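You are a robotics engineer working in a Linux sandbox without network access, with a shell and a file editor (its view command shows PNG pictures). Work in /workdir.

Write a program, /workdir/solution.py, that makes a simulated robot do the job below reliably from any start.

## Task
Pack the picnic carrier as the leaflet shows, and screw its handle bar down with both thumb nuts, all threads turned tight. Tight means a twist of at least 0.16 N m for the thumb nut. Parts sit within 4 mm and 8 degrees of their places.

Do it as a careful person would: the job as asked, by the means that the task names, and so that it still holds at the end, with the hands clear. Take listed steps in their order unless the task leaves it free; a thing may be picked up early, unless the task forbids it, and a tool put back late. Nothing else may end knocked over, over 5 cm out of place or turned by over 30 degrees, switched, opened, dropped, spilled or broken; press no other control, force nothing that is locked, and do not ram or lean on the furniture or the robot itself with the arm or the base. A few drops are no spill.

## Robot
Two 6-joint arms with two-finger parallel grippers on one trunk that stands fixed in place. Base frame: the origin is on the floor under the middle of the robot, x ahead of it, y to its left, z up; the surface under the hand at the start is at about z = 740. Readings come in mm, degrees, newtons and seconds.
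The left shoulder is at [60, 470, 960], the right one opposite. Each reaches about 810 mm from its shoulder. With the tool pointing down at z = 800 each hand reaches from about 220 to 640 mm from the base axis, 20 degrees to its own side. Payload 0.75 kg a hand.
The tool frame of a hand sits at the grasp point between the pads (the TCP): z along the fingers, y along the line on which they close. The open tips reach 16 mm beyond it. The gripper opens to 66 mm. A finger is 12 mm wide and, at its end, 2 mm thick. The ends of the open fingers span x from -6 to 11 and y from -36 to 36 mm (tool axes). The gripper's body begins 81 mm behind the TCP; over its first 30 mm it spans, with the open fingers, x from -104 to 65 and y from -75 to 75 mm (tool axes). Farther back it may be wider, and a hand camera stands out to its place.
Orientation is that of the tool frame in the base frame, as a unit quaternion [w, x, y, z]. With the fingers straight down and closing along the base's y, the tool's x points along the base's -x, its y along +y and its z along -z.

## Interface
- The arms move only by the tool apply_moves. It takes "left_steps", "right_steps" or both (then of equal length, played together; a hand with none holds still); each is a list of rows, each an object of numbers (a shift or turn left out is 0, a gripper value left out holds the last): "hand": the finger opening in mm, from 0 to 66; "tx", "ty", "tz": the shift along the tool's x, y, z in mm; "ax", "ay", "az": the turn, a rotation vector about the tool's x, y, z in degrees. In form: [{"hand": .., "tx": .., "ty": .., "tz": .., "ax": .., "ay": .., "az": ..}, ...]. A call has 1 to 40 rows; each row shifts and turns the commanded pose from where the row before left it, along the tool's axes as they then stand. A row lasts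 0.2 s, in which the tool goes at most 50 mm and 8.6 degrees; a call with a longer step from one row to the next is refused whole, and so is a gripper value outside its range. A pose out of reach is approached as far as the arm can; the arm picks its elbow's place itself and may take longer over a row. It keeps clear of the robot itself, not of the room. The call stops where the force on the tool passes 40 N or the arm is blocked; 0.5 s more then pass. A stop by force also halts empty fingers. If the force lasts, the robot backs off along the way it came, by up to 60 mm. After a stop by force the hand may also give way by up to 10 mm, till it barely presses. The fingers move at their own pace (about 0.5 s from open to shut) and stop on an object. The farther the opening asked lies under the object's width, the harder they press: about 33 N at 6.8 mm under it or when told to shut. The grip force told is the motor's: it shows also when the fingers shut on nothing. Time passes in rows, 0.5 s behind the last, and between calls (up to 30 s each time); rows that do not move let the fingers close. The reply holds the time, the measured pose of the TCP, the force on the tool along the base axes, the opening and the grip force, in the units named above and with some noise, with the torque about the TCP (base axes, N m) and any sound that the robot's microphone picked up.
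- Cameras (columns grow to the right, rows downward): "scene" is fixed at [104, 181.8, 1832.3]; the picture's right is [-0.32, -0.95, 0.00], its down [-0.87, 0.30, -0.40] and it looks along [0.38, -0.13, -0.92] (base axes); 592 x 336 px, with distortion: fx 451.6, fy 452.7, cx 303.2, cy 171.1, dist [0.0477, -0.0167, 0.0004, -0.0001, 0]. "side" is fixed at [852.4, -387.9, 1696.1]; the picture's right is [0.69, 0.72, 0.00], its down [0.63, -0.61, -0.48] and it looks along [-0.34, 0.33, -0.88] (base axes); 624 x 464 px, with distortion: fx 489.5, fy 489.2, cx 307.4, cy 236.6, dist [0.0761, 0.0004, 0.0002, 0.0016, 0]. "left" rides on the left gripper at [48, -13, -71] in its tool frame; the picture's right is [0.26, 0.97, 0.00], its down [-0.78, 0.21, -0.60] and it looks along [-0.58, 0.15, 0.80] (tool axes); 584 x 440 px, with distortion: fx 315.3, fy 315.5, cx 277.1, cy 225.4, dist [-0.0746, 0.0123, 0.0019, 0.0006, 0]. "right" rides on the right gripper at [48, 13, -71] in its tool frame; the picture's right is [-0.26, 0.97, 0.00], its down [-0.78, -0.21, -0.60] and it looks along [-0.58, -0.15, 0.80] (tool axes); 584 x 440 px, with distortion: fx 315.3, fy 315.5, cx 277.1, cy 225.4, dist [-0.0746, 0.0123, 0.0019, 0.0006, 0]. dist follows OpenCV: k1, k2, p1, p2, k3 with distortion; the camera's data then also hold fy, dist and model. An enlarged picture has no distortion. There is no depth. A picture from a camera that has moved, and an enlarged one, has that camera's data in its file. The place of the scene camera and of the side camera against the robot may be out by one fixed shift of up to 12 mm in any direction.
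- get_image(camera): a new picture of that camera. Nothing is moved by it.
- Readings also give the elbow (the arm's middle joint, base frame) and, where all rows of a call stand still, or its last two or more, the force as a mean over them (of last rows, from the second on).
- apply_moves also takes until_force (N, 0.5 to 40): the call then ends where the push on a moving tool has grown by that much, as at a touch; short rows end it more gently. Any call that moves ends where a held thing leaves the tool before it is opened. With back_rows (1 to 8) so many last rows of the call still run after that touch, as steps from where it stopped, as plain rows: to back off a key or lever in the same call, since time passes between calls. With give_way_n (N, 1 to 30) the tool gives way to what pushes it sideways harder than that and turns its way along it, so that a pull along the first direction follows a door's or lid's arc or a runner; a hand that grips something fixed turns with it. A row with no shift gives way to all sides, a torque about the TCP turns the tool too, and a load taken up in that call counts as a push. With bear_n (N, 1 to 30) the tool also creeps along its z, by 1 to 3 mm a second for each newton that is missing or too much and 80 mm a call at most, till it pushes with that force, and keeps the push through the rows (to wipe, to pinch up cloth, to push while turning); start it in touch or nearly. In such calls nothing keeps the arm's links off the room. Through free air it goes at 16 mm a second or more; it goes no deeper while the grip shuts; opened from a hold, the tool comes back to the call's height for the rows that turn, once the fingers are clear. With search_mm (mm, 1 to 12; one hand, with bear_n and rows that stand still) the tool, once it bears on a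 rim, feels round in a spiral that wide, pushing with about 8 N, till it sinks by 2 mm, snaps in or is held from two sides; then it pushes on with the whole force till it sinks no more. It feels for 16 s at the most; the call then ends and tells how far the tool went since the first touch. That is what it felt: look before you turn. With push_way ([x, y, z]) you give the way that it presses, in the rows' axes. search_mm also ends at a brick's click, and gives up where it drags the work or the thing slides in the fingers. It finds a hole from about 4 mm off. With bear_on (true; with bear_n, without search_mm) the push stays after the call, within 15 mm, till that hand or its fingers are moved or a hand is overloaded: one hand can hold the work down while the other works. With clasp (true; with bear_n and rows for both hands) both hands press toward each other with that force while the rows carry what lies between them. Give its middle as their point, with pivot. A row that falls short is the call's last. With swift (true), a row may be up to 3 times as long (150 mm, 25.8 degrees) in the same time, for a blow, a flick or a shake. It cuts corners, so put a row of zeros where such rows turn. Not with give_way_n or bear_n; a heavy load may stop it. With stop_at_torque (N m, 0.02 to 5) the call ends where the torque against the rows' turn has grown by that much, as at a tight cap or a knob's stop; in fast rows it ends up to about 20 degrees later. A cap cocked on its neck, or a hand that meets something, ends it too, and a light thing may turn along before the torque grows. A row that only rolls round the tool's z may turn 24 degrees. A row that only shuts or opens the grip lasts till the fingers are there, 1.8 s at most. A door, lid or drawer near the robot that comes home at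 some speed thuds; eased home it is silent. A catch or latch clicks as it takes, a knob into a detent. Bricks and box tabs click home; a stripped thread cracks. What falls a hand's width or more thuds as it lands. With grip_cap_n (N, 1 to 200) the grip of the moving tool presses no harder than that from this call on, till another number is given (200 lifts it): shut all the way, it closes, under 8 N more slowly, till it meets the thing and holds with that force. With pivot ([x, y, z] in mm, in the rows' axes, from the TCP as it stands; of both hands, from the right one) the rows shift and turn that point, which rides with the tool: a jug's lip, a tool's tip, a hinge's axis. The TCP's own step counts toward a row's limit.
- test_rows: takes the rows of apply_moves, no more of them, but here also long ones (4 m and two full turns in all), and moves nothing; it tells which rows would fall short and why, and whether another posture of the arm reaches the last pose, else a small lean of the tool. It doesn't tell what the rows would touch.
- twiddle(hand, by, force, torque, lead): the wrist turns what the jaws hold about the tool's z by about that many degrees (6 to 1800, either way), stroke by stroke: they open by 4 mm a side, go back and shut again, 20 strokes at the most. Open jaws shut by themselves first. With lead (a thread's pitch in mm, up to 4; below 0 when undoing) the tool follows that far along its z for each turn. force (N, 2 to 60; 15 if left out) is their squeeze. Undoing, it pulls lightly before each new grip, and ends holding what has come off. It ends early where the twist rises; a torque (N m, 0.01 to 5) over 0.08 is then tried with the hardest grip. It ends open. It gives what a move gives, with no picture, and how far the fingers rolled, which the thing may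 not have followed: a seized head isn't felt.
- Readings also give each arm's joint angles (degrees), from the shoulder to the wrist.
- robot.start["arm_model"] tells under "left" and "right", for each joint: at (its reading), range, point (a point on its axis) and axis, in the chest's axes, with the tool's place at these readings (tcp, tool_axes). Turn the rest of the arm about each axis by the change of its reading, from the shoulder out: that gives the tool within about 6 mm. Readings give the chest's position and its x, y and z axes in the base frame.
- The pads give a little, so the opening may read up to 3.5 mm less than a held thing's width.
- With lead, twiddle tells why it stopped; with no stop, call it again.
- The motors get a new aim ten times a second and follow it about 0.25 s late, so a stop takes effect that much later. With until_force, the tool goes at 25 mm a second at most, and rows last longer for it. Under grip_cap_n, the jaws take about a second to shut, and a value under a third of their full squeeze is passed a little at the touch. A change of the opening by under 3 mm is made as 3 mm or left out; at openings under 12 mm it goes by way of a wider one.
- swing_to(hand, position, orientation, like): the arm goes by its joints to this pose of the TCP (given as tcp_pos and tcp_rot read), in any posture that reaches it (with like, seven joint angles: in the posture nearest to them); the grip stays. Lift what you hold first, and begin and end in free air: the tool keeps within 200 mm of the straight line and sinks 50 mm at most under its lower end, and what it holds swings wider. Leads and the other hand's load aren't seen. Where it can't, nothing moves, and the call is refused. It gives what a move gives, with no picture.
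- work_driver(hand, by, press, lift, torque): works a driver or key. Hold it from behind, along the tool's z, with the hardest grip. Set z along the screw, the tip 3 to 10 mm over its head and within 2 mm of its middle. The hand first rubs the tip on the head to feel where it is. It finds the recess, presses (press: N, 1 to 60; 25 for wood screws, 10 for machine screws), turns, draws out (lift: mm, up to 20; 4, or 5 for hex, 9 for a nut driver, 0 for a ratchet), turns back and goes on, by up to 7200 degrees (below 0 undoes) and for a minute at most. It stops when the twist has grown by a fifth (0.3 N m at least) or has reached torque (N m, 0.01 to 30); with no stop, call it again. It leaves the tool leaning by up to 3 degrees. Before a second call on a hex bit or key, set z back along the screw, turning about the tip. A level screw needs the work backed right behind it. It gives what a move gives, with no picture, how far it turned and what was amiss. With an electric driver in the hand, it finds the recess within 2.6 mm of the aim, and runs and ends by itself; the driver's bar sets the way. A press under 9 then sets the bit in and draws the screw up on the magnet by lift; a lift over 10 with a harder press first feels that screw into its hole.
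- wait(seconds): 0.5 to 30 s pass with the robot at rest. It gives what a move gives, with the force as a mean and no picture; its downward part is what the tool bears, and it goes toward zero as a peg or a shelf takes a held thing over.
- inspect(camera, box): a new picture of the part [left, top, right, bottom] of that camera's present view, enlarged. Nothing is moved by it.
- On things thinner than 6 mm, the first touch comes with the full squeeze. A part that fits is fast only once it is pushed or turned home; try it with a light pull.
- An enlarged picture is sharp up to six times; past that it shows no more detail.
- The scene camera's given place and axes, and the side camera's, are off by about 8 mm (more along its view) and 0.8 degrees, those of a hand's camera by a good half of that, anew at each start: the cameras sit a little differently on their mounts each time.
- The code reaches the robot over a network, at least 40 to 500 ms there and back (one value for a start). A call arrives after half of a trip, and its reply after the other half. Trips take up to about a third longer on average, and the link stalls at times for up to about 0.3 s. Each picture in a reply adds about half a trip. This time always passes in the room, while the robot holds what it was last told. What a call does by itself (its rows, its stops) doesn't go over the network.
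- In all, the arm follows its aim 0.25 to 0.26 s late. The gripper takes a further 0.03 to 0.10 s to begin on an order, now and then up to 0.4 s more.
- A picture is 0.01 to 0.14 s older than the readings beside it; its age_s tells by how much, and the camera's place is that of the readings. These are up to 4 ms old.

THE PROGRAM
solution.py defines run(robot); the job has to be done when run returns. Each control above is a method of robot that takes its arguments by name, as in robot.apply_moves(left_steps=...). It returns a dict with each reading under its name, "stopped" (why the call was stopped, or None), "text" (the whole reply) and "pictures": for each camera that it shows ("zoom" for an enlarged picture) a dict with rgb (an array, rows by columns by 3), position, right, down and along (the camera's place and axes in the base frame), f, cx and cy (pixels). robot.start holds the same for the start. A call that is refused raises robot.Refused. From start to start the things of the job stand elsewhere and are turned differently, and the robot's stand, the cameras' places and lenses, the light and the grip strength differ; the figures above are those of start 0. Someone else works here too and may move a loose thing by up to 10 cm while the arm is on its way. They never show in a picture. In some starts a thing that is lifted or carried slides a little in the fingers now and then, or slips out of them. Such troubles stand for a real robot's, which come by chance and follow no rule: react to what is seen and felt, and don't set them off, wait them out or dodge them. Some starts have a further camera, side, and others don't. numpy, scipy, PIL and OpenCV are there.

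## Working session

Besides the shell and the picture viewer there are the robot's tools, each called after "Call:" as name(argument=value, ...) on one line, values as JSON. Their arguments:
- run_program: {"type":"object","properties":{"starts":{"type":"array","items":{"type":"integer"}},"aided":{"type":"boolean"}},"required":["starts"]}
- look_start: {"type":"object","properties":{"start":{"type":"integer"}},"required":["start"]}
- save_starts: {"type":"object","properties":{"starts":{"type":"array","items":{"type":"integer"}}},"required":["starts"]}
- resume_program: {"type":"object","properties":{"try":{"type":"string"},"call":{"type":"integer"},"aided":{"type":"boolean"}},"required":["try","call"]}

Start 0 reads:
time: 0.0
left_tcp_pos: [335.2, 113.4, 1013.9]
left_tcp_rot: [-0.007, 0.002, 1.0, 0.01]
left_ft_force: [0.3, 0.1, -0.2]
left_wrist_torque: [-0.02, 0.0, 0.03]
left_finger_gap: 65.9
left_finger_force: 0.1
left_joint angles: [52.4, 19.3, 0.0, 72.6, 0.0, 89.5, 52.2]
left_elbow: [155.0, 347.0, 1222.9]
right_tcp_pos: [366.4, -200.1, 1008.4]
right_tcp_rot: [-0.008, -0.001, 1.0, -0.007]
right_ft_force: [-1.0, 0.0, 0.2]
right_wrist_torque: [0.02, -0.01, 0.01]
right_finger_gap: 65.9
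right_finger_force: 0.1
right_joint angles: [41.4, 10.8, 0.0, 86.0, 0.1, 84.4, 41.2]
right_elbow: [146.3, -394.0, 1244.0]
chest position: [-0.1, -0.1, 959.9]
chest axes: [[1.0, -0.0002, 0.0], [0.0002, 1.0, 0.0], [0.0, 0.0, 1.0]]
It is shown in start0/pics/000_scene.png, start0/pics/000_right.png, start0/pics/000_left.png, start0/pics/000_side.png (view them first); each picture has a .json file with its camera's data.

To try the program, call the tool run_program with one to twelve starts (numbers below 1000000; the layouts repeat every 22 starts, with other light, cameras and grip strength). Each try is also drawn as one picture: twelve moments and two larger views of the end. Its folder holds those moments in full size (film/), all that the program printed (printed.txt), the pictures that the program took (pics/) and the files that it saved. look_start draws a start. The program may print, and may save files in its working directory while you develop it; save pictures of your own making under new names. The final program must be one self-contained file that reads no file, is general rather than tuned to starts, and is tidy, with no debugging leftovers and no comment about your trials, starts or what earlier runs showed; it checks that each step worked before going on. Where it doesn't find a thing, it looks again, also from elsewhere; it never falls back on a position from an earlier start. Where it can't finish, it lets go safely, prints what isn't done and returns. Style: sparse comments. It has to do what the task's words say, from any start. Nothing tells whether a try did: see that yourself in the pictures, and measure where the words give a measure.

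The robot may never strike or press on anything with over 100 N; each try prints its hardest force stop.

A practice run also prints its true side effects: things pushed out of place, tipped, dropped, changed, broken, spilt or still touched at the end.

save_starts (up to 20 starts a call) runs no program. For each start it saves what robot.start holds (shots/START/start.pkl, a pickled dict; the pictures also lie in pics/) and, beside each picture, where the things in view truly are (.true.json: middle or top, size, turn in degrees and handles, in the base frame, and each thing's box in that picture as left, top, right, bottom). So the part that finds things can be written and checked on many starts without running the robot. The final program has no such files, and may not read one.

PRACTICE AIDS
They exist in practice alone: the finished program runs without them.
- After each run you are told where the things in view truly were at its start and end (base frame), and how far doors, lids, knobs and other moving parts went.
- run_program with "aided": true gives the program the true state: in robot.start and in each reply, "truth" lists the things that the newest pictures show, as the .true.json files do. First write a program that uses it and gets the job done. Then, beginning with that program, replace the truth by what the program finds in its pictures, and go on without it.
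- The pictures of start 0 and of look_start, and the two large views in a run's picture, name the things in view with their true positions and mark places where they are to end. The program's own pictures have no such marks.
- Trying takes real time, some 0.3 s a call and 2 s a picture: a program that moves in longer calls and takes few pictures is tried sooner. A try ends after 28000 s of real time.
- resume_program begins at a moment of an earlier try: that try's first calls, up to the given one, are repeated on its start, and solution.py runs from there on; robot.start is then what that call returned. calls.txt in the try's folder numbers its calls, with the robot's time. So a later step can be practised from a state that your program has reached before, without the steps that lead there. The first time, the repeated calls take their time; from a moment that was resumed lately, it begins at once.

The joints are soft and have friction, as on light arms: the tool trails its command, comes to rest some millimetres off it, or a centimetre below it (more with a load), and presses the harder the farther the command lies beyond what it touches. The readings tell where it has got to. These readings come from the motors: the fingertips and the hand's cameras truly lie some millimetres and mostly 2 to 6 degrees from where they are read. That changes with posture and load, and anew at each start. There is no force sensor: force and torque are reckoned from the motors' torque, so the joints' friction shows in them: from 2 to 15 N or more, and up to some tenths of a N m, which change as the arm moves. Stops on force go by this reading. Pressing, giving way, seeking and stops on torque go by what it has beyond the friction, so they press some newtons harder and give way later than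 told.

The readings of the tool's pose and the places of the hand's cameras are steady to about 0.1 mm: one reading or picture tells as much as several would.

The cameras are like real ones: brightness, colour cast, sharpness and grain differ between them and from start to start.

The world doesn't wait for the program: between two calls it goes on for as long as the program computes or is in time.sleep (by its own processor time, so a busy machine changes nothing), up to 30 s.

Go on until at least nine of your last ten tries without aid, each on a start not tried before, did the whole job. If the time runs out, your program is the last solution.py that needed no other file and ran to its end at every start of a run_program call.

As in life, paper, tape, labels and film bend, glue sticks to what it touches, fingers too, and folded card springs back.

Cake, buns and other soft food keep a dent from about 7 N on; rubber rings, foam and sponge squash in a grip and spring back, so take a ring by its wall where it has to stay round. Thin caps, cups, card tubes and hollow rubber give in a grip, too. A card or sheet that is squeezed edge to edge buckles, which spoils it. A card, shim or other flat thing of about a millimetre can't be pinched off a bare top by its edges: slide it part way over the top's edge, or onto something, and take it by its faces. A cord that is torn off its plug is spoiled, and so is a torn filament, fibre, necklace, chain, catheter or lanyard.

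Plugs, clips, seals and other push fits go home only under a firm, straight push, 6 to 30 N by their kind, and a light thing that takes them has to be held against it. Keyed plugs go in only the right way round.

```bash
cd /workdir; ls -laR . | head -50; cat start0/pics/*.json; nproc; free -g; python3 -V
```

```text
.:
total 16
drwxr-xr-x  4 agent agent 4096 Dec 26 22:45 .
drwxr-xr-x 22 root  root  4096 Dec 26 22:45 ..
drwxr-xr-x  2 agent agent 4096 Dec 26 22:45 pics
drwxr-xr-x  3 agent agent 4096 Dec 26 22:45 start0

./pics:
total 8
drwxr-xr-x 2 agent agent 4096 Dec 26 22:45 .
drwxr-xr-x 4 agent agent 4096 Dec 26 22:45 ..

./start0:
total 12
drwxr-xr-x 3 agent agent 4096 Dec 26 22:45 .
drwxr-xr-x 4 agent agent 4096 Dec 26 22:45 ..
drwxr-xr-x 2 agent agent 4096 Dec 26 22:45 pics

./start0/pics:
total 1524
drwxr-xr-x 2 agent agent   4096 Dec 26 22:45 .
drwxr-xr-x 3 agent agent   4096 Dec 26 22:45 ..
-rw-r--r-- 1 agent agent    272 Jan  1  1970 000_left.json
-rw-r--r-- 1 agent agent 360844 Jan  1  1970 000_left.png
-rw-r--r-- 1 agent agent    277 Jan  1  1970 000_right.json
-rw-r--r-- 1 agent agent 332388 Jan  1  1970 000_right.png
-rw-r--r-- 1 agent agent    275 Jan  1  1970 000_scene.json
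-rw-r--r-- 1 agent agent 336940 Jan  1  1970 000_scene.png
-rw-r--r-- 1 agent agent    272 Jan  1  1970 000_side.json
-rw-r--r-- 1 agent agent 491621 Jan  1  1970 000_side.png
{"position": [289.0, 98.8, 1085.1], "right": [-0.2536, 0.9671, 0.0206], "down": [0.7842, 0.193, 0.5897], "along": [0.5664, 0.1657, -0.8073], "f": 315.3, "cx": 277.1, "cy": 225.4, "fy": 315.5, "dist": [-0.0746, 0.0123, 0.0019, 0.0006, 0], "model": "radial", "age_s": 0.024}{"position": [319.0, -186.3, 1079.9], "right": [0.2539, 0.9671, -0.0181], "down": [0.7853, -0.1953, 0.5875], "along": [0.5645, -0.1635, -0.8091], "f": 315.3, "cx": 277.1, "cy": 225.4, "fy": 315.5, "dist": [-0.0746, 0.0123, 0.0019, 0.0006, 0], "model": "radial", "age_s": 0.035}{"position": [104.0, 181.8, 1832.3], "right": [-0.3229, -0.9464, 0.0], "down": [-0.8672, 0.2959, -0.4006], "along": [0.3792, -0.1294, -0.9162], "f": 451.6, "cx": 303.2, "cy": 171.1, "fy": 452.7, "dist": [0.0477, -0.0167, 0.0004, -0.0001, 0], "model": "radial", "age_s": 0.07}{"position": [852.4, -387.9, 1696.1], "right": [0.6941, 0.7199, 0.0], "down": [0.6319, -0.6093, -0.479], "along": [-0.3448, 0.3325, -0.8778], "f": 489.5, "cx": 307.4, "cy": 236.6, "fy": 489.2, "dist": [0.0761, 0.0004, 0.0002, 0.0016, 0], "model": "radial", "age_s": 0.089}2
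               total        used        free      shared  buff/cache   available
Mem:               3           0           3           0           0           3
Swap:              0           0           0
Python 3.13.15
```

View /workdir/start0/pics/000_scene.png

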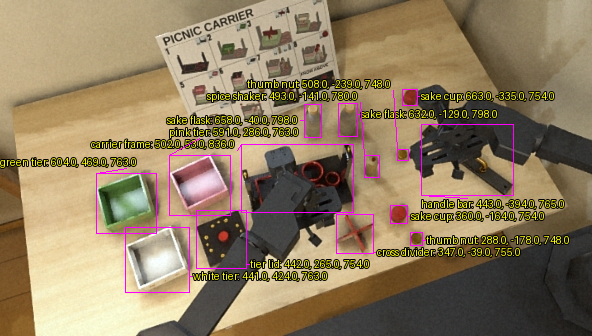

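View /workdir/start0/pics/000_right.png

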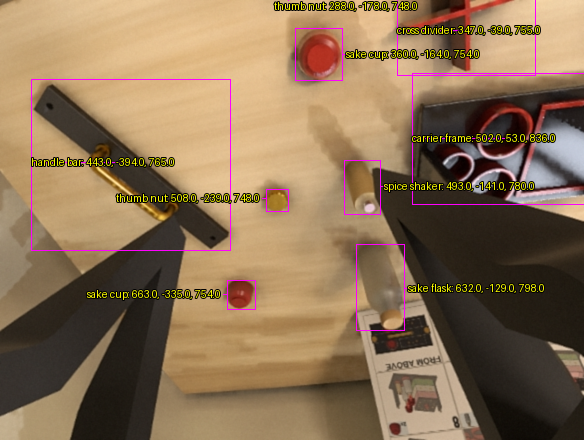

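View /workdir/start0/pics/000_left.png

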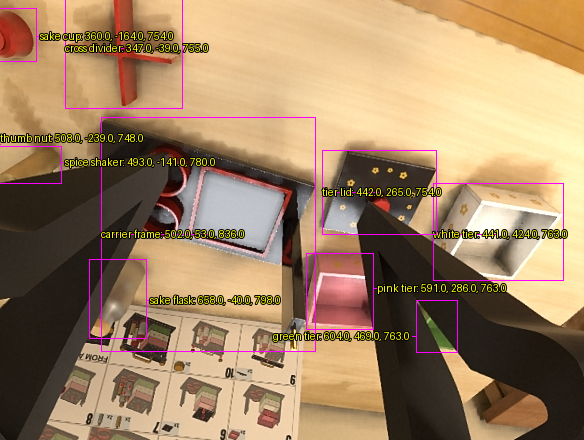

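View /workdir/start0/pics/000_side.png

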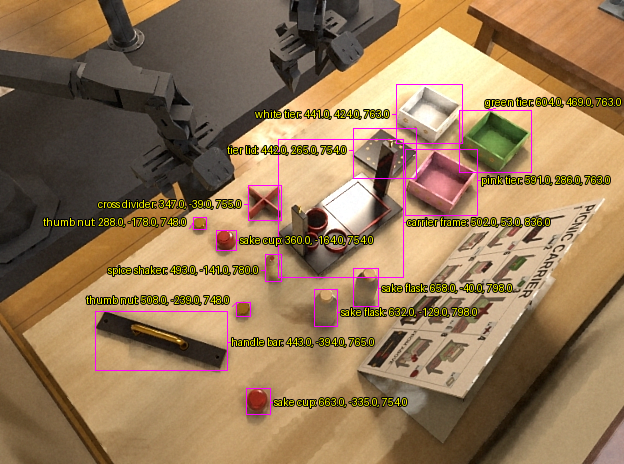

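Call:
save_starts(starts=[0,1,2,3,4,5,6,7,8,9,10,11,12,13,14,15,16,17,18,19])

```text
shots/0: start.pkl, pics/000_scene.true.json, pics/000_right.true.json, pics/000_left.true.json, pics/000_side.true.json
shots/1: start.pkl, pics/000_scene.true.json, pics/000_right.true.json, pics/000_left.true.json, pics/000_side.true.json
shots/2: start.pkl, pics/000_scene.true.json, pics/000_right.true.json, pics/000_left.true.json, pics/000_side.true.json
shots/3: start.pkl, pics/000_scene.true.json, pics/000_right.true.json, pics/000_left.true.json, pics/000_side.true.json
shots/4: start.pkl, pics/000_scene.true.json, pics/000_right.true.json, pics/000_left.true.json, pics/000_side.true.json
shots/5: start.pkl, pics/000_scene.true.json, pics/000_right.true.json, pics/000_left.true.json, pics/000_side.true.json
shots/6: start.pkl, pics/000_scene.true.json, pics/000_right.true.json, pics/000_left.true.json, pics/000_side.true.json
shots/7: start.pkl, pics/000_scene.true.json, pics/000_right.true.json, pics/000_left.true.json, pics/000_side.true.json
shots/8: start.pkl, pics/000_scene.true.json, pics/000_right.true.json, pics/000_left.true.json, pics/000_side.true.json
shots/9: start.pkl, pics/000_scene.true.json, pics/000_right.true.json, pics/000_left.true.json, pics/000_side.true.json
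shots/10: start.pkl, pics/000_scene.true.json, pics/000_right.true.json, pics/000_left.true.json, pics/000_side.true.json
shots/11: start.pkl, pics/000_scene.true.json, pics/000_right.true.json, pics/000_left.true.json, pics/000_side.true.json
shots/12: start.pkl, pics/000_scene.true.json, pics/000_right.true.json, pics/000_left.true.json, pics/000_side.true.json
shots/13: start.pkl, pics/000_scene.true.json, pics/000_right.true.json, pics/000_left.true.json, pics/000_side.true.json
shots/14: start.pkl, pics/000_scene.true.json, pics/000_right.true.json, pics/000_left.true.json, pics/000_side.true.json
shots/15: start.pkl, pics/000_scene.true.json, pics/000_right.true.json, pics/000_left.true.json, pics/000_side.true.json
shots/16: start.pkl, pics/000_scene.true.json, pics/000_right.true.json, pics/000_left.true.json, pics/000_side.true.json
shots/17: start.pkl, pics/000_scene.true.json, pics/000_right.true.json, pics/000_left.true.json, pics/000_side.true.json
shots/18: start.pkl, pics/000_scene.true.json, pics/000_right.true.json, pics/000_left.true.json, pics/000_side.true.json
shots/19: start.pkl, pics/000_scene.true.json, pics/000_right.true.json, pics/000_left.true.json, pics/000_side.true.json
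```

```bash
cd /workdir; cat > solution.py <<'E'
import pickle
def run(robot):
    print(robot.start.keys())
    print(robot.start['text'])
    print(robot.start['arm_model'])
    print(dir(robot))
    print(robot.start.get('truth'))
    r=robot.inspect(camera='scene',box=[150,0,350,125])
    print(r.keys(), r['text'])
    print({k:{a:b for a,b in v.items() if a!='rgb'} for k,v in r['pictures'].items()})
    for b in ([155,10,245,80],[230,0,330,70],[165,55,255,120],[245,40,345,110]):
        r=robot.inspect(camera='scene',box=b)
    r=robot.inspect(camera='side',box=[270,130,410,280])
    r=robot.inspect(camera='side',box=[350,200,610,420])
E
python3 -c "import numpy,scipy,cv2,PIL;print(numpy.__version__,scipy.__version__,cv2.__version__,PIL.__version__)"; pip list 2>/dev/null
```

```text
2.3.5 1.16.1 4.12.0 12.3.0
```

Call:
run_program(starts=[0], aided=true)

```text
start 0: the program ran to its end; ended at 3 s after 7 calls; force stops 0; side effects: none; picture: runs/002_start0/film.png
truly, at the start (base frame, mm): carrier frame middle [502.0, 53.0, 836.0], turned -94.0 degrees; green tier middle [604.0, 469.0, 763.0], turned -87.0 degrees; white tier middle [441.0, 424.0, 763.0], turned 6.0 degrees; pink tier middle [591.0, 286.0, 763.0], turned 99.0 degrees; cross divider middle [347.0, -39.0, 755.0], turned -85.0 degrees; tier lid middle [442.0, 265.0, 754.0], turned -86.0 degrees; sake flask middle [632.0, -129.0, 798.0], turned -117.0 degrees; sake cup middle [663.0, -335.0, 754.0], turned 130.0 degrees; sake flask middle [658.0, -40.0, 798.0], turned 7.0 degrees; sake cup middle [360.0, -164.0, 754.0], turned 135.0 degrees; spice shaker middle [493.0, -141.0, 780.0], turned 19.0 degrees; handle bar middle [443.0, -394.0, 765.0], turned 28.0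 degrees; thumb nut middle [288.0, -178.0, 748.0], turned -65.0 degrees; thumb nut middle [508.0, -239.0, 748.0], turned 47.0 degrees
truly, at the end (base frame, mm): carrier frame middle [502.0, 53.0, 836.0], turned -94.0 degrees; green tier middle [604.0, 469.0, 763.0], turned -87.0 degrees; white tier middle [441.0, 424.0, 763.0], turned 6.0 degrees; pink tier middle [591.0, 286.0, 763.0], turned 99.0 degrees; cross divider middle [347.0, -39.0, 755.0], turned -85.0 degrees; tier lid middle [442.0, 265.0, 754.0], turned -86.0 degrees; sake flask middle [632.0, -129.0, 798.0], turned -117.0 degrees; sake cup middle [663.0, -335.0, 754.0], turned 130.0 degrees; sake flask middle [658.0, -40.0, 798.0], turned 7.0 degrees; sake cup middle [360.0, -164.0, 754.0], turned 135.0 degrees; spice shaker middle [493.0, -141.0, 780.0], turned 19.0 degrees; handle bar middle [443.0, -394.0, 765.0], turned 28.0 degrees; thumb nut middle [288.0, -178.0, 748.0], turned -65.0 degrees; thumb nut middle [508.0, -239.0, 748.0], turned 47.0 degrees
 '__static_attributes__', '__str__', '__subclasshook__', '__weakref__', '_answer', '_n', 'start']
[{'name': 'carrier frame', 'centre': [502.0, 53.0, 836.0], 'size': [254.0, 136.0, 192.0], 'yaw': -94.0, 'tilt': 0, 'foot_top_z': [740.0, 932.0]}, {'name': 'green tier', 'centre': [604.0, 469.0, 763.0], 'size': [110.0, 110.0, 46.0], 'yaw': -87.0, 'tilt': 0, 'foot_top_z': [740.0, 786.0]}, {'name': 'white tier', 'centre': [441.0, 424.0, 763.0], 'size': [110.0, 110.0, 46.0], 'yaw': 6.0, 'tilt': 0, 'foot_top_z': [740.0, 786.0]}, {'name': 'pink tier', 'centre': [591.0, 286.0, 763.0], 'size': [110.0, 110.0, 46.0], 'yaw': 99.0, 'tilt': 0, 'foot_top_z': [740.0, 786.0]}, {'name': 'cross divider', 'centre': [347.0, -39.0, 755.0], 'size': [98.0, 98.0, 31.0],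 'yaw': -85.0, 'tilt': 0, 'foot_top_z': [740.0, 771.0]}, {'name': 'tier lid', 'centre': [442.0, 265.0, 754.0], 'size': [110.0, 110.0, 29.0], 'yaw': -86.0, 'tilt': 0, 'foot_top_z': [740.0, 769.0]}, {'name': 'sake flask', 'centre': [632.0, -129.0, 798.0], 'size': [44.0, 44.0, 116.0], 'yaw': -117.0, 'tilt': 0, 'foot_top_z': [740.0, 856.0]}, {'name': 'sake cup', 'centre': [663.0, -335.0, 754.0], 'size': [43.0, 43.0, 29.0], 'yaw': 130.0, 'tilt': 0, 'foot_top_z': [740.0, 769.0]}, {'name': 'sake flask', 'centre': [658.0, -40.0, 798.0], 'size': [44.0, 44.0, 116.0], 'yaw': 7.0, 'tilt': 0, 'foot_top_z': [740.0, 856.0]}, {'name': 'sake cup', 'centre': [360.0, -164.0, 754.0], 'size': [43.0, 43.0, 29.0], 'yaw': 135.0, 'tilt': 0, 'foot_top_z': [740.0, 769.0]}, {'name': 'spice shaker', 'centre': [493.0, -141.0, 780.0], 'size': [28.0, 28.0, 80.0], 'yaw': 19.0, 'tilt': 0, 'foot_top_z': [740.0, 820.0]}, {'name': 'handle bar', 'centre': [443.0, -394.0, 765.0], 'size': [262.0, 36.0, 49.0], 'yaw': 28.0, 'tilt': 0, 'foot_top_z': [740.0, 789.0], 'handles': [[443.0, -394.0, 782.0]]}, {'name': 'thumb nut', 'centre': [288.0, -178.0, 748.0], 'size': [27.0, 27.0, 16.0], 'yaw': -65.0, 'tilt': 0, 'foot_top_z': [740.0, 756.0]}, {'name': 'thumb nut', 'centre': [508.0, -239.0, 748.0], 'size': [27.0, 27.0, 16.0], 'yaw': 47.0, 'tilt': 0, 'foot_top_z': [740.0, 756.0]}]
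dict_keys(['stopped', 'text', '2.70 times; it has an f, cx and cy of its own', 'truth', 'pictures']) 2.70 times; it has an f, cx and cy of its own
{'zoom': {'position': array([ 104. ,  181.8, 1832.3]), 'right': array([-0.3229, -0.9464,  0.    ]), 'down': array([-0.8672,  0.2959, -0.4006]), 'along': array([ 0.3792, -0.1294, -0.9162]), 'f': 1220.1, 'cx': 438.6, 'cy': 458.2, 'age_s': 0.106}}
```

```bash
cd /workdir; find runs -type f | head -50; head -c 5000 runs/002_start0/printed.txt; cat runs/002_start0/calls.txt; cat shots/0/pics/000_scene.true.json | head -c 1500
```

```text
runs/002_start0/film/01_0s.png
runs/002_start0/film/03_0s.png
runs/002_start0/film/11_3s.png
runs/002_start0/film/07_3s.png
runs/002_start0/film/10_3s.png
runs/002_start0/film/06_3s.png
runs/002_start0/film/02_0s.png
runs/002_start0/film/09_3s.png
runs/002_start0/film/00_0s.png
runs/002_start0/film/04_0s.png
runs/002_start0/film/08_3s.png
runs/002_start0/film/05_0s.png
runs/002_start0/calls.txt
runs/002_start0/solution.py
runs/002_start0/printed.txt
runs/002_start0/pics/007_zoom.json
runs/002_start0/pics/004_zoom.png
runs/002_start0/pics/000_scene.png
runs/002_start0/pics/003_zoom.json
runs/002_start0/pics/005_zoom.png
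runs/002_start0/pics/000_left.json
runs/002_start0/pics/000_left.png
runs/002_start0/pics/002_zoom.json
runs/002_start0/pics/000_scene.json
runs/002_start0/pics/007_zoom.png
runs/002_start0/pics/000_right.png
runs/002_start0/pics/001_zoom.png
runs/002_start0/pics/001_zoom.json
runs/002_start0/pics/006_zoom.json
runs/002_start0/pics/006_zoom.png
runs/002_start0/pics/004_zoom.json
runs/002_start0/pics/000_side.json
runs/002_start0/pics/003_zoom.png
runs/002_start0/pics/002_zoom.png
runs/002_start0/pics/005_zoom.json
runs/002_start0/pics/000_right.json
runs/002_start0/pics/000_side.png
runs/002_start0/film.png
dict_keys(['stopped', 'text', 'time', 'left_tcp_pos', 'left_tcp_rot', 'left_ft_force', 'left_wrist_torque', 'left_finger_gap', 'left_finger_force', 'left_joint angles', 'left_elbow', 'right_tcp_pos', 'right_tcp_rot', 'right_ft_force', 'right_wrist_torque', 'right_finger_gap', 'right_finger_force', 'right_joint angles', 'right_elbow', 'chest position', 'chest axes', 'truth', 'pictures', 'arm_model'])
time: 0.0
left_tcp_pos: [335.2, 113.4, 1013.9]
left_tcp_rot: [-0.007, 0.002, 1.0, 0.01]
left_ft_force: [0.3, 0.1, -0.2]
left_wrist_torque: [-0.02, 0.0, 0.03]
left_finger_gap: 65.9
left_finger_force: 0.1
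left_joint angles: [52.4, 19.3, 0.0, 72.6, 0.0, 89.5, 52.2]
left_elbow: [155.0, 347.0, 1222.9]
right_tcp_pos: [366.4, -200.1, 1008.4]
right_tcp_rot: [-0.008, -0.001, 1.0, -0.007]
right_ft_force: [-1.0, 0.0, 0.2]
right_wrist_torque: [0.02, -0.01, 0.01]
right_finger_gap: 65.9
right_finger_force: 0.1
right_joint angles: [41.4, 10.8, 0.0, 86.0, 0.1, 84.4, 41.2]
right_elbow: [146.3, -394.0, 1244.0]
chest position: [-0.1, -0.1, 959.9]
chest axes: [[1.0, -0.0002, 0.0], [0.0002, 1.0, 0.0], [0.0, 0.0, 1.0]]
{'left': {'at': [52.36, 19.31, 0.0, 72.58, 0.0, 89.5, 52.15], 'range': [[-175.0, 175.0], [-104.0, 70.0], [0.0, 0.0], [2.0, 178.0], [-175.0, 175.0], [-105.0, 126.0], [-175.0, 175.0]], 'point': [[60.0, 470.0, -48.1], [60.0, 470.0, 0.0], [60.0, 470.0, 0.0], [154.9, 346.9, 263.4], [277.0, 188.7, 256.9], [338.0, 109.5, 253.6], [336.5, 111.5, 148.9]], 'axis': [[0.0, 0.0, -1.0], [0.7919, 0.6107, 0.0], [0.0, 0.0, 0.0], [0.7919, 0.6107, 0.0], [-0.6104, 0.7914, 0.0329], [0.7919, 0.6107, 0.0], [0.0147, -0.0191, 0.9997]], 'slides': [False, False, False, False, False, False, False], 'tcp': [335.2, 113.3, 53.9], 'tool_axes': [[-0.9999, 0.0027, 0.0139], [0.003, 0.9998, 0.0191], [-0.0139, 0.0191, -0.9997]]}, 'right': {'at': [41.35, 10.77, 0.0, 86.01, 0.06, 84.45, 41.22], 'range': [[-175.0, 175.0], [-104.0, 70.0], [0.0, 0.0], [2.0, 178.0], [-175.0, 175.0], [-105.0, 126.0], [-175.0, 175.0]], 'point': [[60.0, -470.0, -48.0], [60.0, -470.0, 0.0], [60.0, -470.0, 0.0], [146.0, -394.3, 283.6], [295.1, -263.1, 259.9], [369.6, -197.5, 248.1], [367.9, -198.9, 143.4]], 'axis': [[0.0, 0.0, 1.0], [-0.6607, 0.7507, 0.0], [0.0, 0.0, 0.0], [-0.6607, 0.7507, 0.0], [0.7454, 0.656, -0.1182], [-0.6606, 0.7508, 0.0011], [-0.0169, -0.0134, -0.9998]], 'slides': [False, False, False, False, False, False, False], 'tcp':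 [366.3, -200.2, 48.4], 'tool_axes': [[-0.9999, -0.0013, 0.0162], [-0.0016, 0.9999, -0.0134], [-0.0161, -0.0134, -0.9998]]}}
['Refused', '__class__', '__delattr__', '__dict__', '__dir__', '__doc__', '__eq__', '__firstlineno__', '__format__', '__ge__', '__getattr__', '__getattribute__', '__getstate__', '__gt__', '__hash__', '__init__', '__init_subclass__', '__le__', '__lt__', '__module__', '__ne__', '__new__', '__reduce__', '__reduce_ex__', '__repr__', '__setattr__', '__sizeof__', '__static_attributes__', '__str__', '__subclasshook__', '__weakref__', '_answer', '_n', 'start']
[{'name': 'carrier frame', 'centre': [502.0, 53.0, 836.0], 'size': [254.0, 136.0, 192.0], 'yaw': -94.0, 'tilt': 0, 'foot_top_z': [740.0, 932.0]}, {'name': 'green tier', 'centre': [604.0, 469.0, 763.0], 'size': [110.0, 110.0, 46.0], 'yaw': -87.0, 'tilt': 0, 'foot_top_z': [740.0, 786.0]}, {'name': 'white tier', 'centre': [441.0, 424.0, 763.0], 'size': [110.0, 110.0, 46.0], 'yaw': 6.0, 'tilt': 0, 'foot_top_z': [740.0, 786.0]}, {'name': 'pink tier', 'centre': [591.0, 286.0, 763.0], 'size': [110.0, 110.0, 46.0], 'yaw': 99.0, 'tilt': 0, 'foot_top_z': [740.0, 786.0]}, {'name': 'cross divider', 'centre': [347.0, -39.0, 755.0], 'size': [98.0, 98.0, 31.0], 'yaw': -85.0, 'tilt': 0, 'foot_top_z': [740.0, 771.0]}, {'name': 'tier lid', 'centre': [442.0, 265.0, 754.0], 'size': [110.0, 110.0, 29.0], 'yaw': -86.0, 'tilt': 0, 'foot_top_z': [740.0, 769.0]}, {'name': 'sake flask', 'centre': [632.0, -129.0, 798.0], 'size': [44.0, 44.0, 116.0], 'yaw': -117.0, 'tilt': 0, 'foot_top_z': [740.0, 856.0]}, {'name': 'sake cup', 'centre': [663.0, -335.0, 754.0], 'size': [43.0, 43.0, 29.0], 'yaw': 130.0, 'tilt': 0, 'foot_top_z': [740.0, 769.0]}, {'name': 'sake flask', 'centre': [658.0, -40.0, 798.0], 'size': [44.0, 44.0, 116.0], 'yaw':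 7.0, 'tilt': 0, 'foot_top_z': [740.0, 856.0]}, {'name': 'sake cup', 'centre': [360.0, -164.0, 754.0], 'size': [43.0, 43.0, 29.0], 'yaw': 135.0, 'tilt': 0, 'foot_top_z': [740.0, 769.0]}, {'name': 'spice shaker', 'centre': [493.0, -141.0, 780.0], 'size': [28.0, 28.0, 80.0], 'yaw': 19.0, 'tilt': 0, 'foot_top_z': [740.0, 820.0]}, {'name': 'handle bar', 'centre': [443.0, -394.0, 765.0], 'size': [262.0, 36.0, 49.0], 'yaw': 28.0, 'tilt': 0, 'foot_top_z': [740.0, 789.0], 'handles': [[443.0, -394.0, 782.0]]}, {'name': 'thumb nut', 'centre': [288.0, -178.0, 748.0], 'size': [27.0, 27.0, 16.0], 'yaw': -65.0, 'tilt': 0, 'foot_top_z': [740.0, 756.0]}, {'name': 'thumb nut', 'centre': [508.0, -239.0, 748.0], 'size': [27.0, 27.0, 16.0], 'yaw': 47.0, 'tilt': 0, 'foot_top_z': [740.0, 756.0]}1 0.2 s inspect
2 0.6 s inspect
3 1.0 s inspect
4 1.4 s inspect
5 1.9 s inspect
6 2.3 s inspect
7 2.7 s inspect
{"time_s": 0.0, "things": [{"name": "carrier frame", "centre": [502.0, 53.0, 836.0], "size": [254.0, 136.0, 192.0], "yaw": -94.0, "tilt": 0, "foot_top_z": [740.0, 932.0], "box": [241, 144, 353, 212]}, {"name": "green tier", "centre": [604.0, 469.0, 763.0], "size": [110.0, 110.0, 46.0], "yaw": -87.0, "tilt": 0, "foot_top_z": [740.0, 786.0], "box": [96, 173, 156, 233]}, {"name": "white tier", "centre": [441.0, 424.0, 763.0], "size": [110.0, 110.0, 46.0], "yaw": 6.0, "tilt": 0, "foot_top_z": [740.0, 786.0], "box": [125, 227, 189, 292]}, {"name": "pink tier", "centre": [591.0, 286.0, 763.0], "size": [110.0, 110.0, 46.0], "yaw": 99.0, "tilt": 0, "foot_top_z": [740.0, 786.0], "box": [169, 155, 230, 215]}, {"name": "cross divider", "centre": [347.0, -39.0, 755.0], "size": [98.0, 98.0, 31.0], "yaw": -85.0, "tilt": 0, "foot_top_z": [740.0, 771.0], "box": [336, 214, 373, 253]}, {"name": "tier lid", "centre":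 [442.0, 265.0, 754.0], "size": [110.0, 110.0, 29.0], "yaw": -86.0, "tilt": 0, "foot_top_z": [740.0, 769.0], "box": [196, 210, 246, 268]}, {"name": "sake flask", "centre": [632.0, -129.0, 798.0], "size": [44.0, 44.0, 116.0], "yaw": -117.0, "tilt": 0, "foot_top_z": [740.0, 856.0], "box": [338, 103, 357, 136]}, {"name": "sake cup", "centre": [663.0, -335.0, 754.0], "size": [43.0, 43.0, 29.0], "yaw": 130.0, "tilt": 0, "foot_top_z": [740.0, 769.0], "box": [402, 89, 417, 105]}, {"name": "sake flask", "centre": [658.0, -40.0, 798.0], "size": [44.0, 44.0, 116.0], "yaw": 7.0, "tilt": 0, "fo
```

View /workdir/runs/002_start0/film.png

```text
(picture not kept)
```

View /workdir/runs/002_start0/pics/001_zoom.png

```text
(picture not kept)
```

```bash
cd /workdir; cat > mont.py <<'E'
import sys,cv2,numpy as np
def mont(files,out,cols=2,scale=1.0,label=False):
    ims=[cv2.imread(f) if isinstance(f,str) else f for f in files]
    ims=[cv2.resize(i,None,fx=scale,fy=scale,interpolation=cv2.INTER_AREA if scale<1 else cv2.INTER_CUBIC) for i in ims]
    h=max(i.shape[0] for i in ims); w=max(i.shape[1] for i in ims)
    rows=(len(ims)+cols-1)//cols
    o=np.zeros((rows*h,cols*w,3),np.uint8)
    for k,i in enumerate(ims):
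        if label and isinstance(files[k],str):
            cv2.putText(i,files[k][-28:],(3,12),0,0.45,(0,255,255),1)
        o[k//cols*h:k//cols*h+i.shape[0],k%cols*w:k%cols*w+i.shape[1]]=i
    cv2.imwrite(out,o)
if __name__=='__main__':
    mont(sys.argv[4:],sys.argv[1],int(sys.argv[2]),float(sys.argv[3]),True)
E
python3 mont.py /tmp/m.png 2 1 runs/002_start0/pics/00[2-7]_zoom.png
```

```text
(no output)
```

View /tmp/m.png

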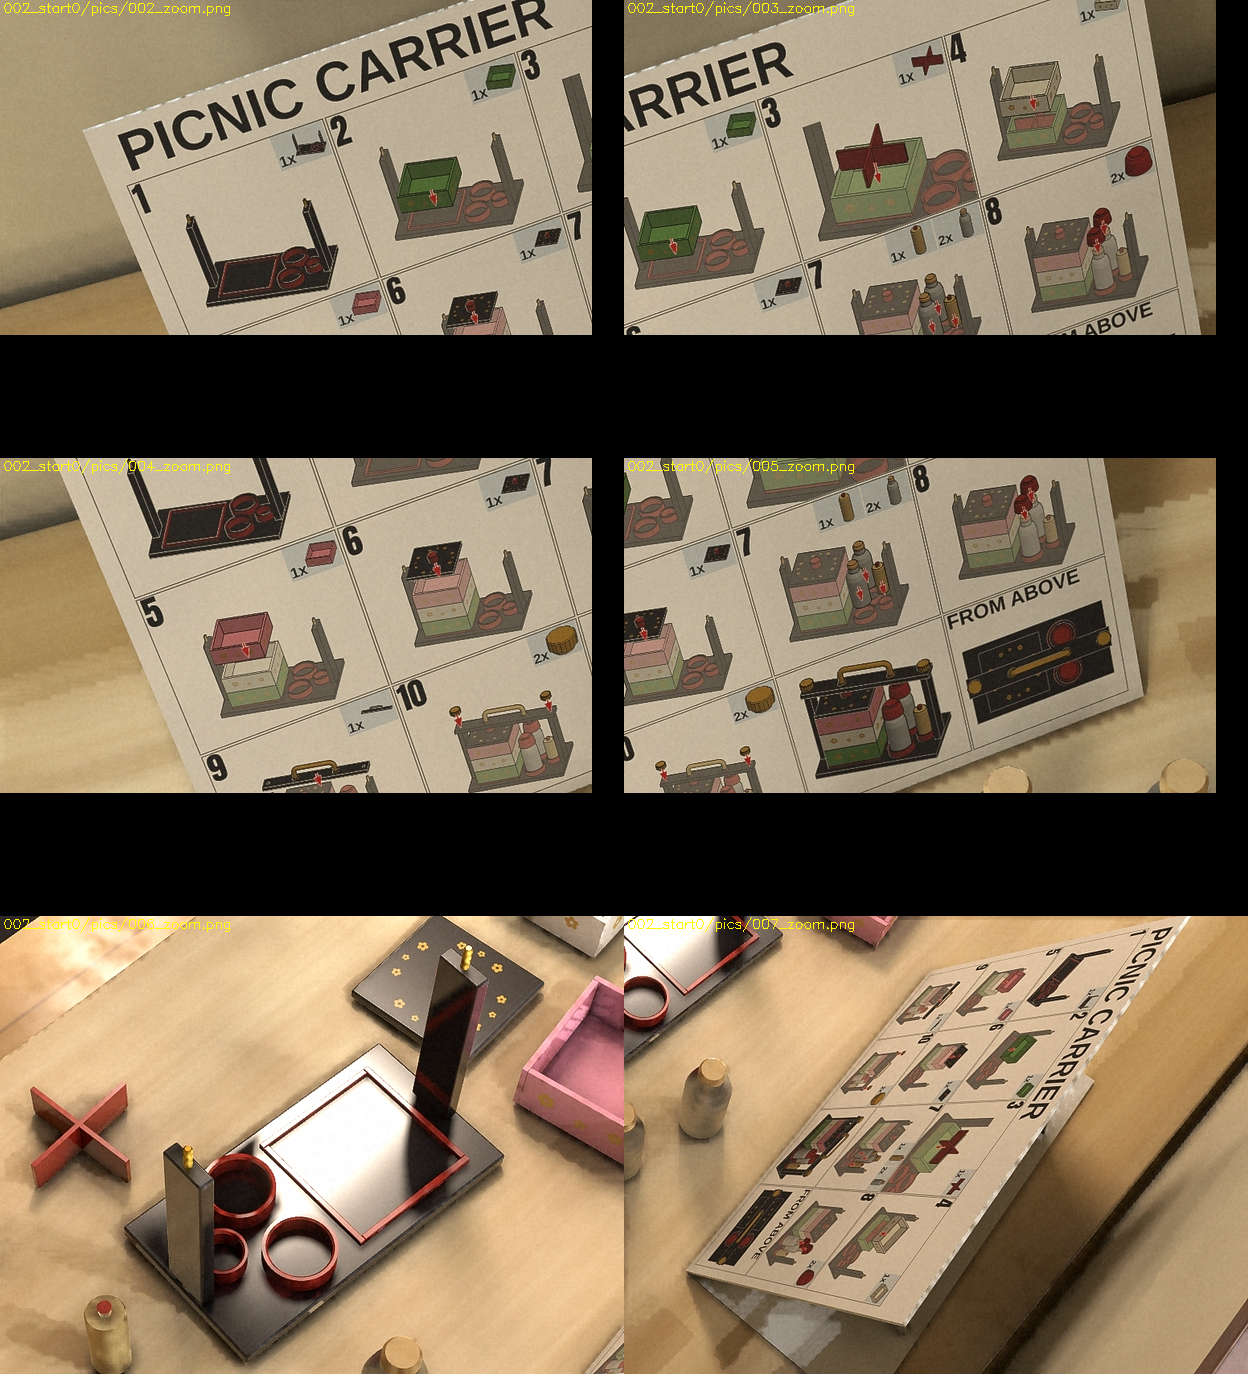

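Call:
save_starts(starts=[22,23,24,25,26,27,28,29,30,31,32,33,34,35,36,37,38,39,40,41])

```text
shots/22: start.pkl, pics/000_scene.true.json, pics/000_right.true.json, pics/000_left.true.json, pics/000_side.true.json
shots/23: start.pkl, pics/000_scene.true.json, pics/000_right.true.json, pics/000_left.true.json, pics/000_side.true.json
shots/24: start.pkl, pics/000_scene.true.json, pics/000_right.true.json, pics/000_left.true.json, pics/000_side.true.json
shots/25: start.pkl, pics/000_scene.true.json, pics/000_right.true.json, pics/000_left.true.json, pics/000_side.true.json
shots/26: start.pkl, pics/000_scene.true.json, pics/000_right.true.json, pics/000_left.true.json, pics/000_side.true.json
shots/27: start.pkl, pics/000_scene.true.json, pics/000_right.true.json, pics/000_left.true.json, pics/000_side.true.json
shots/28: start.pkl, pics/000_scene.true.json, pics/000_right.true.json, pics/000_left.true.json, pics/000_side.true.json
shots/29: start.pkl, pics/000_scene.true.json, pics/000_right.true.json, pics/000_left.true.json, pics/000_side.true.json
shots/30: start.pkl, pics/000_scene.true.json, pics/000_right.true.json, pics/000_left.true.json, pics/000_side.true.json
shots/31: start.pkl, pics/000_scene.true.json, pics/000_right.true.json, pics/000_left.true.json, pics/000_side.true.json
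shots/32: start.pkl, pics/000_scene.true.json, pics/000_right.true.json, pics/000_left.true.json, pics/000_side.true.json
shots/33: start.pkl, pics/000_scene.true.json, pics/000_right.true.json, pics/000_left.true.json, pics/000_side.true.json
shots/34: start.pkl, pics/000_scene.true.json, pics/000_right.true.json, pics/000_left.true.json, pics/000_side.true.json
shots/35: start.pkl, pics/000_scene.true.json, pics/000_right.true.json, pics/000_left.true.json, pics/000_side.true.json
shots/36: start.pkl, pics/000_scene.true.json, pics/000_right.true.json, pics/000_left.true.json, pics/000_side.true.json
shots/37: start.pkl, pics/000_scene.true.json, pics/000_right.true.json, pics/000_left.true.json, pics/000_side.true.json
shots/38: start.pkl, pics/000_scene.true.json, pics/000_right.true.json, pics/000_left.true.json, pics/000_side.true.json
shots/39: start.pkl, pics/000_scene.true.json, pics/000_right.true.json, pics/000_left.true.json, pics/000_side.true.json
shots/40: start.pkl, pics/000_scene.true.json, pics/000_right.true.json, pics/000_left.true.json, pics/000_side.true.json
shots/41: start.pkl, pics/000_scene.true.json, pics/000_right.true.json, pics/000_left.true.json, pics/000_side.true.json
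```

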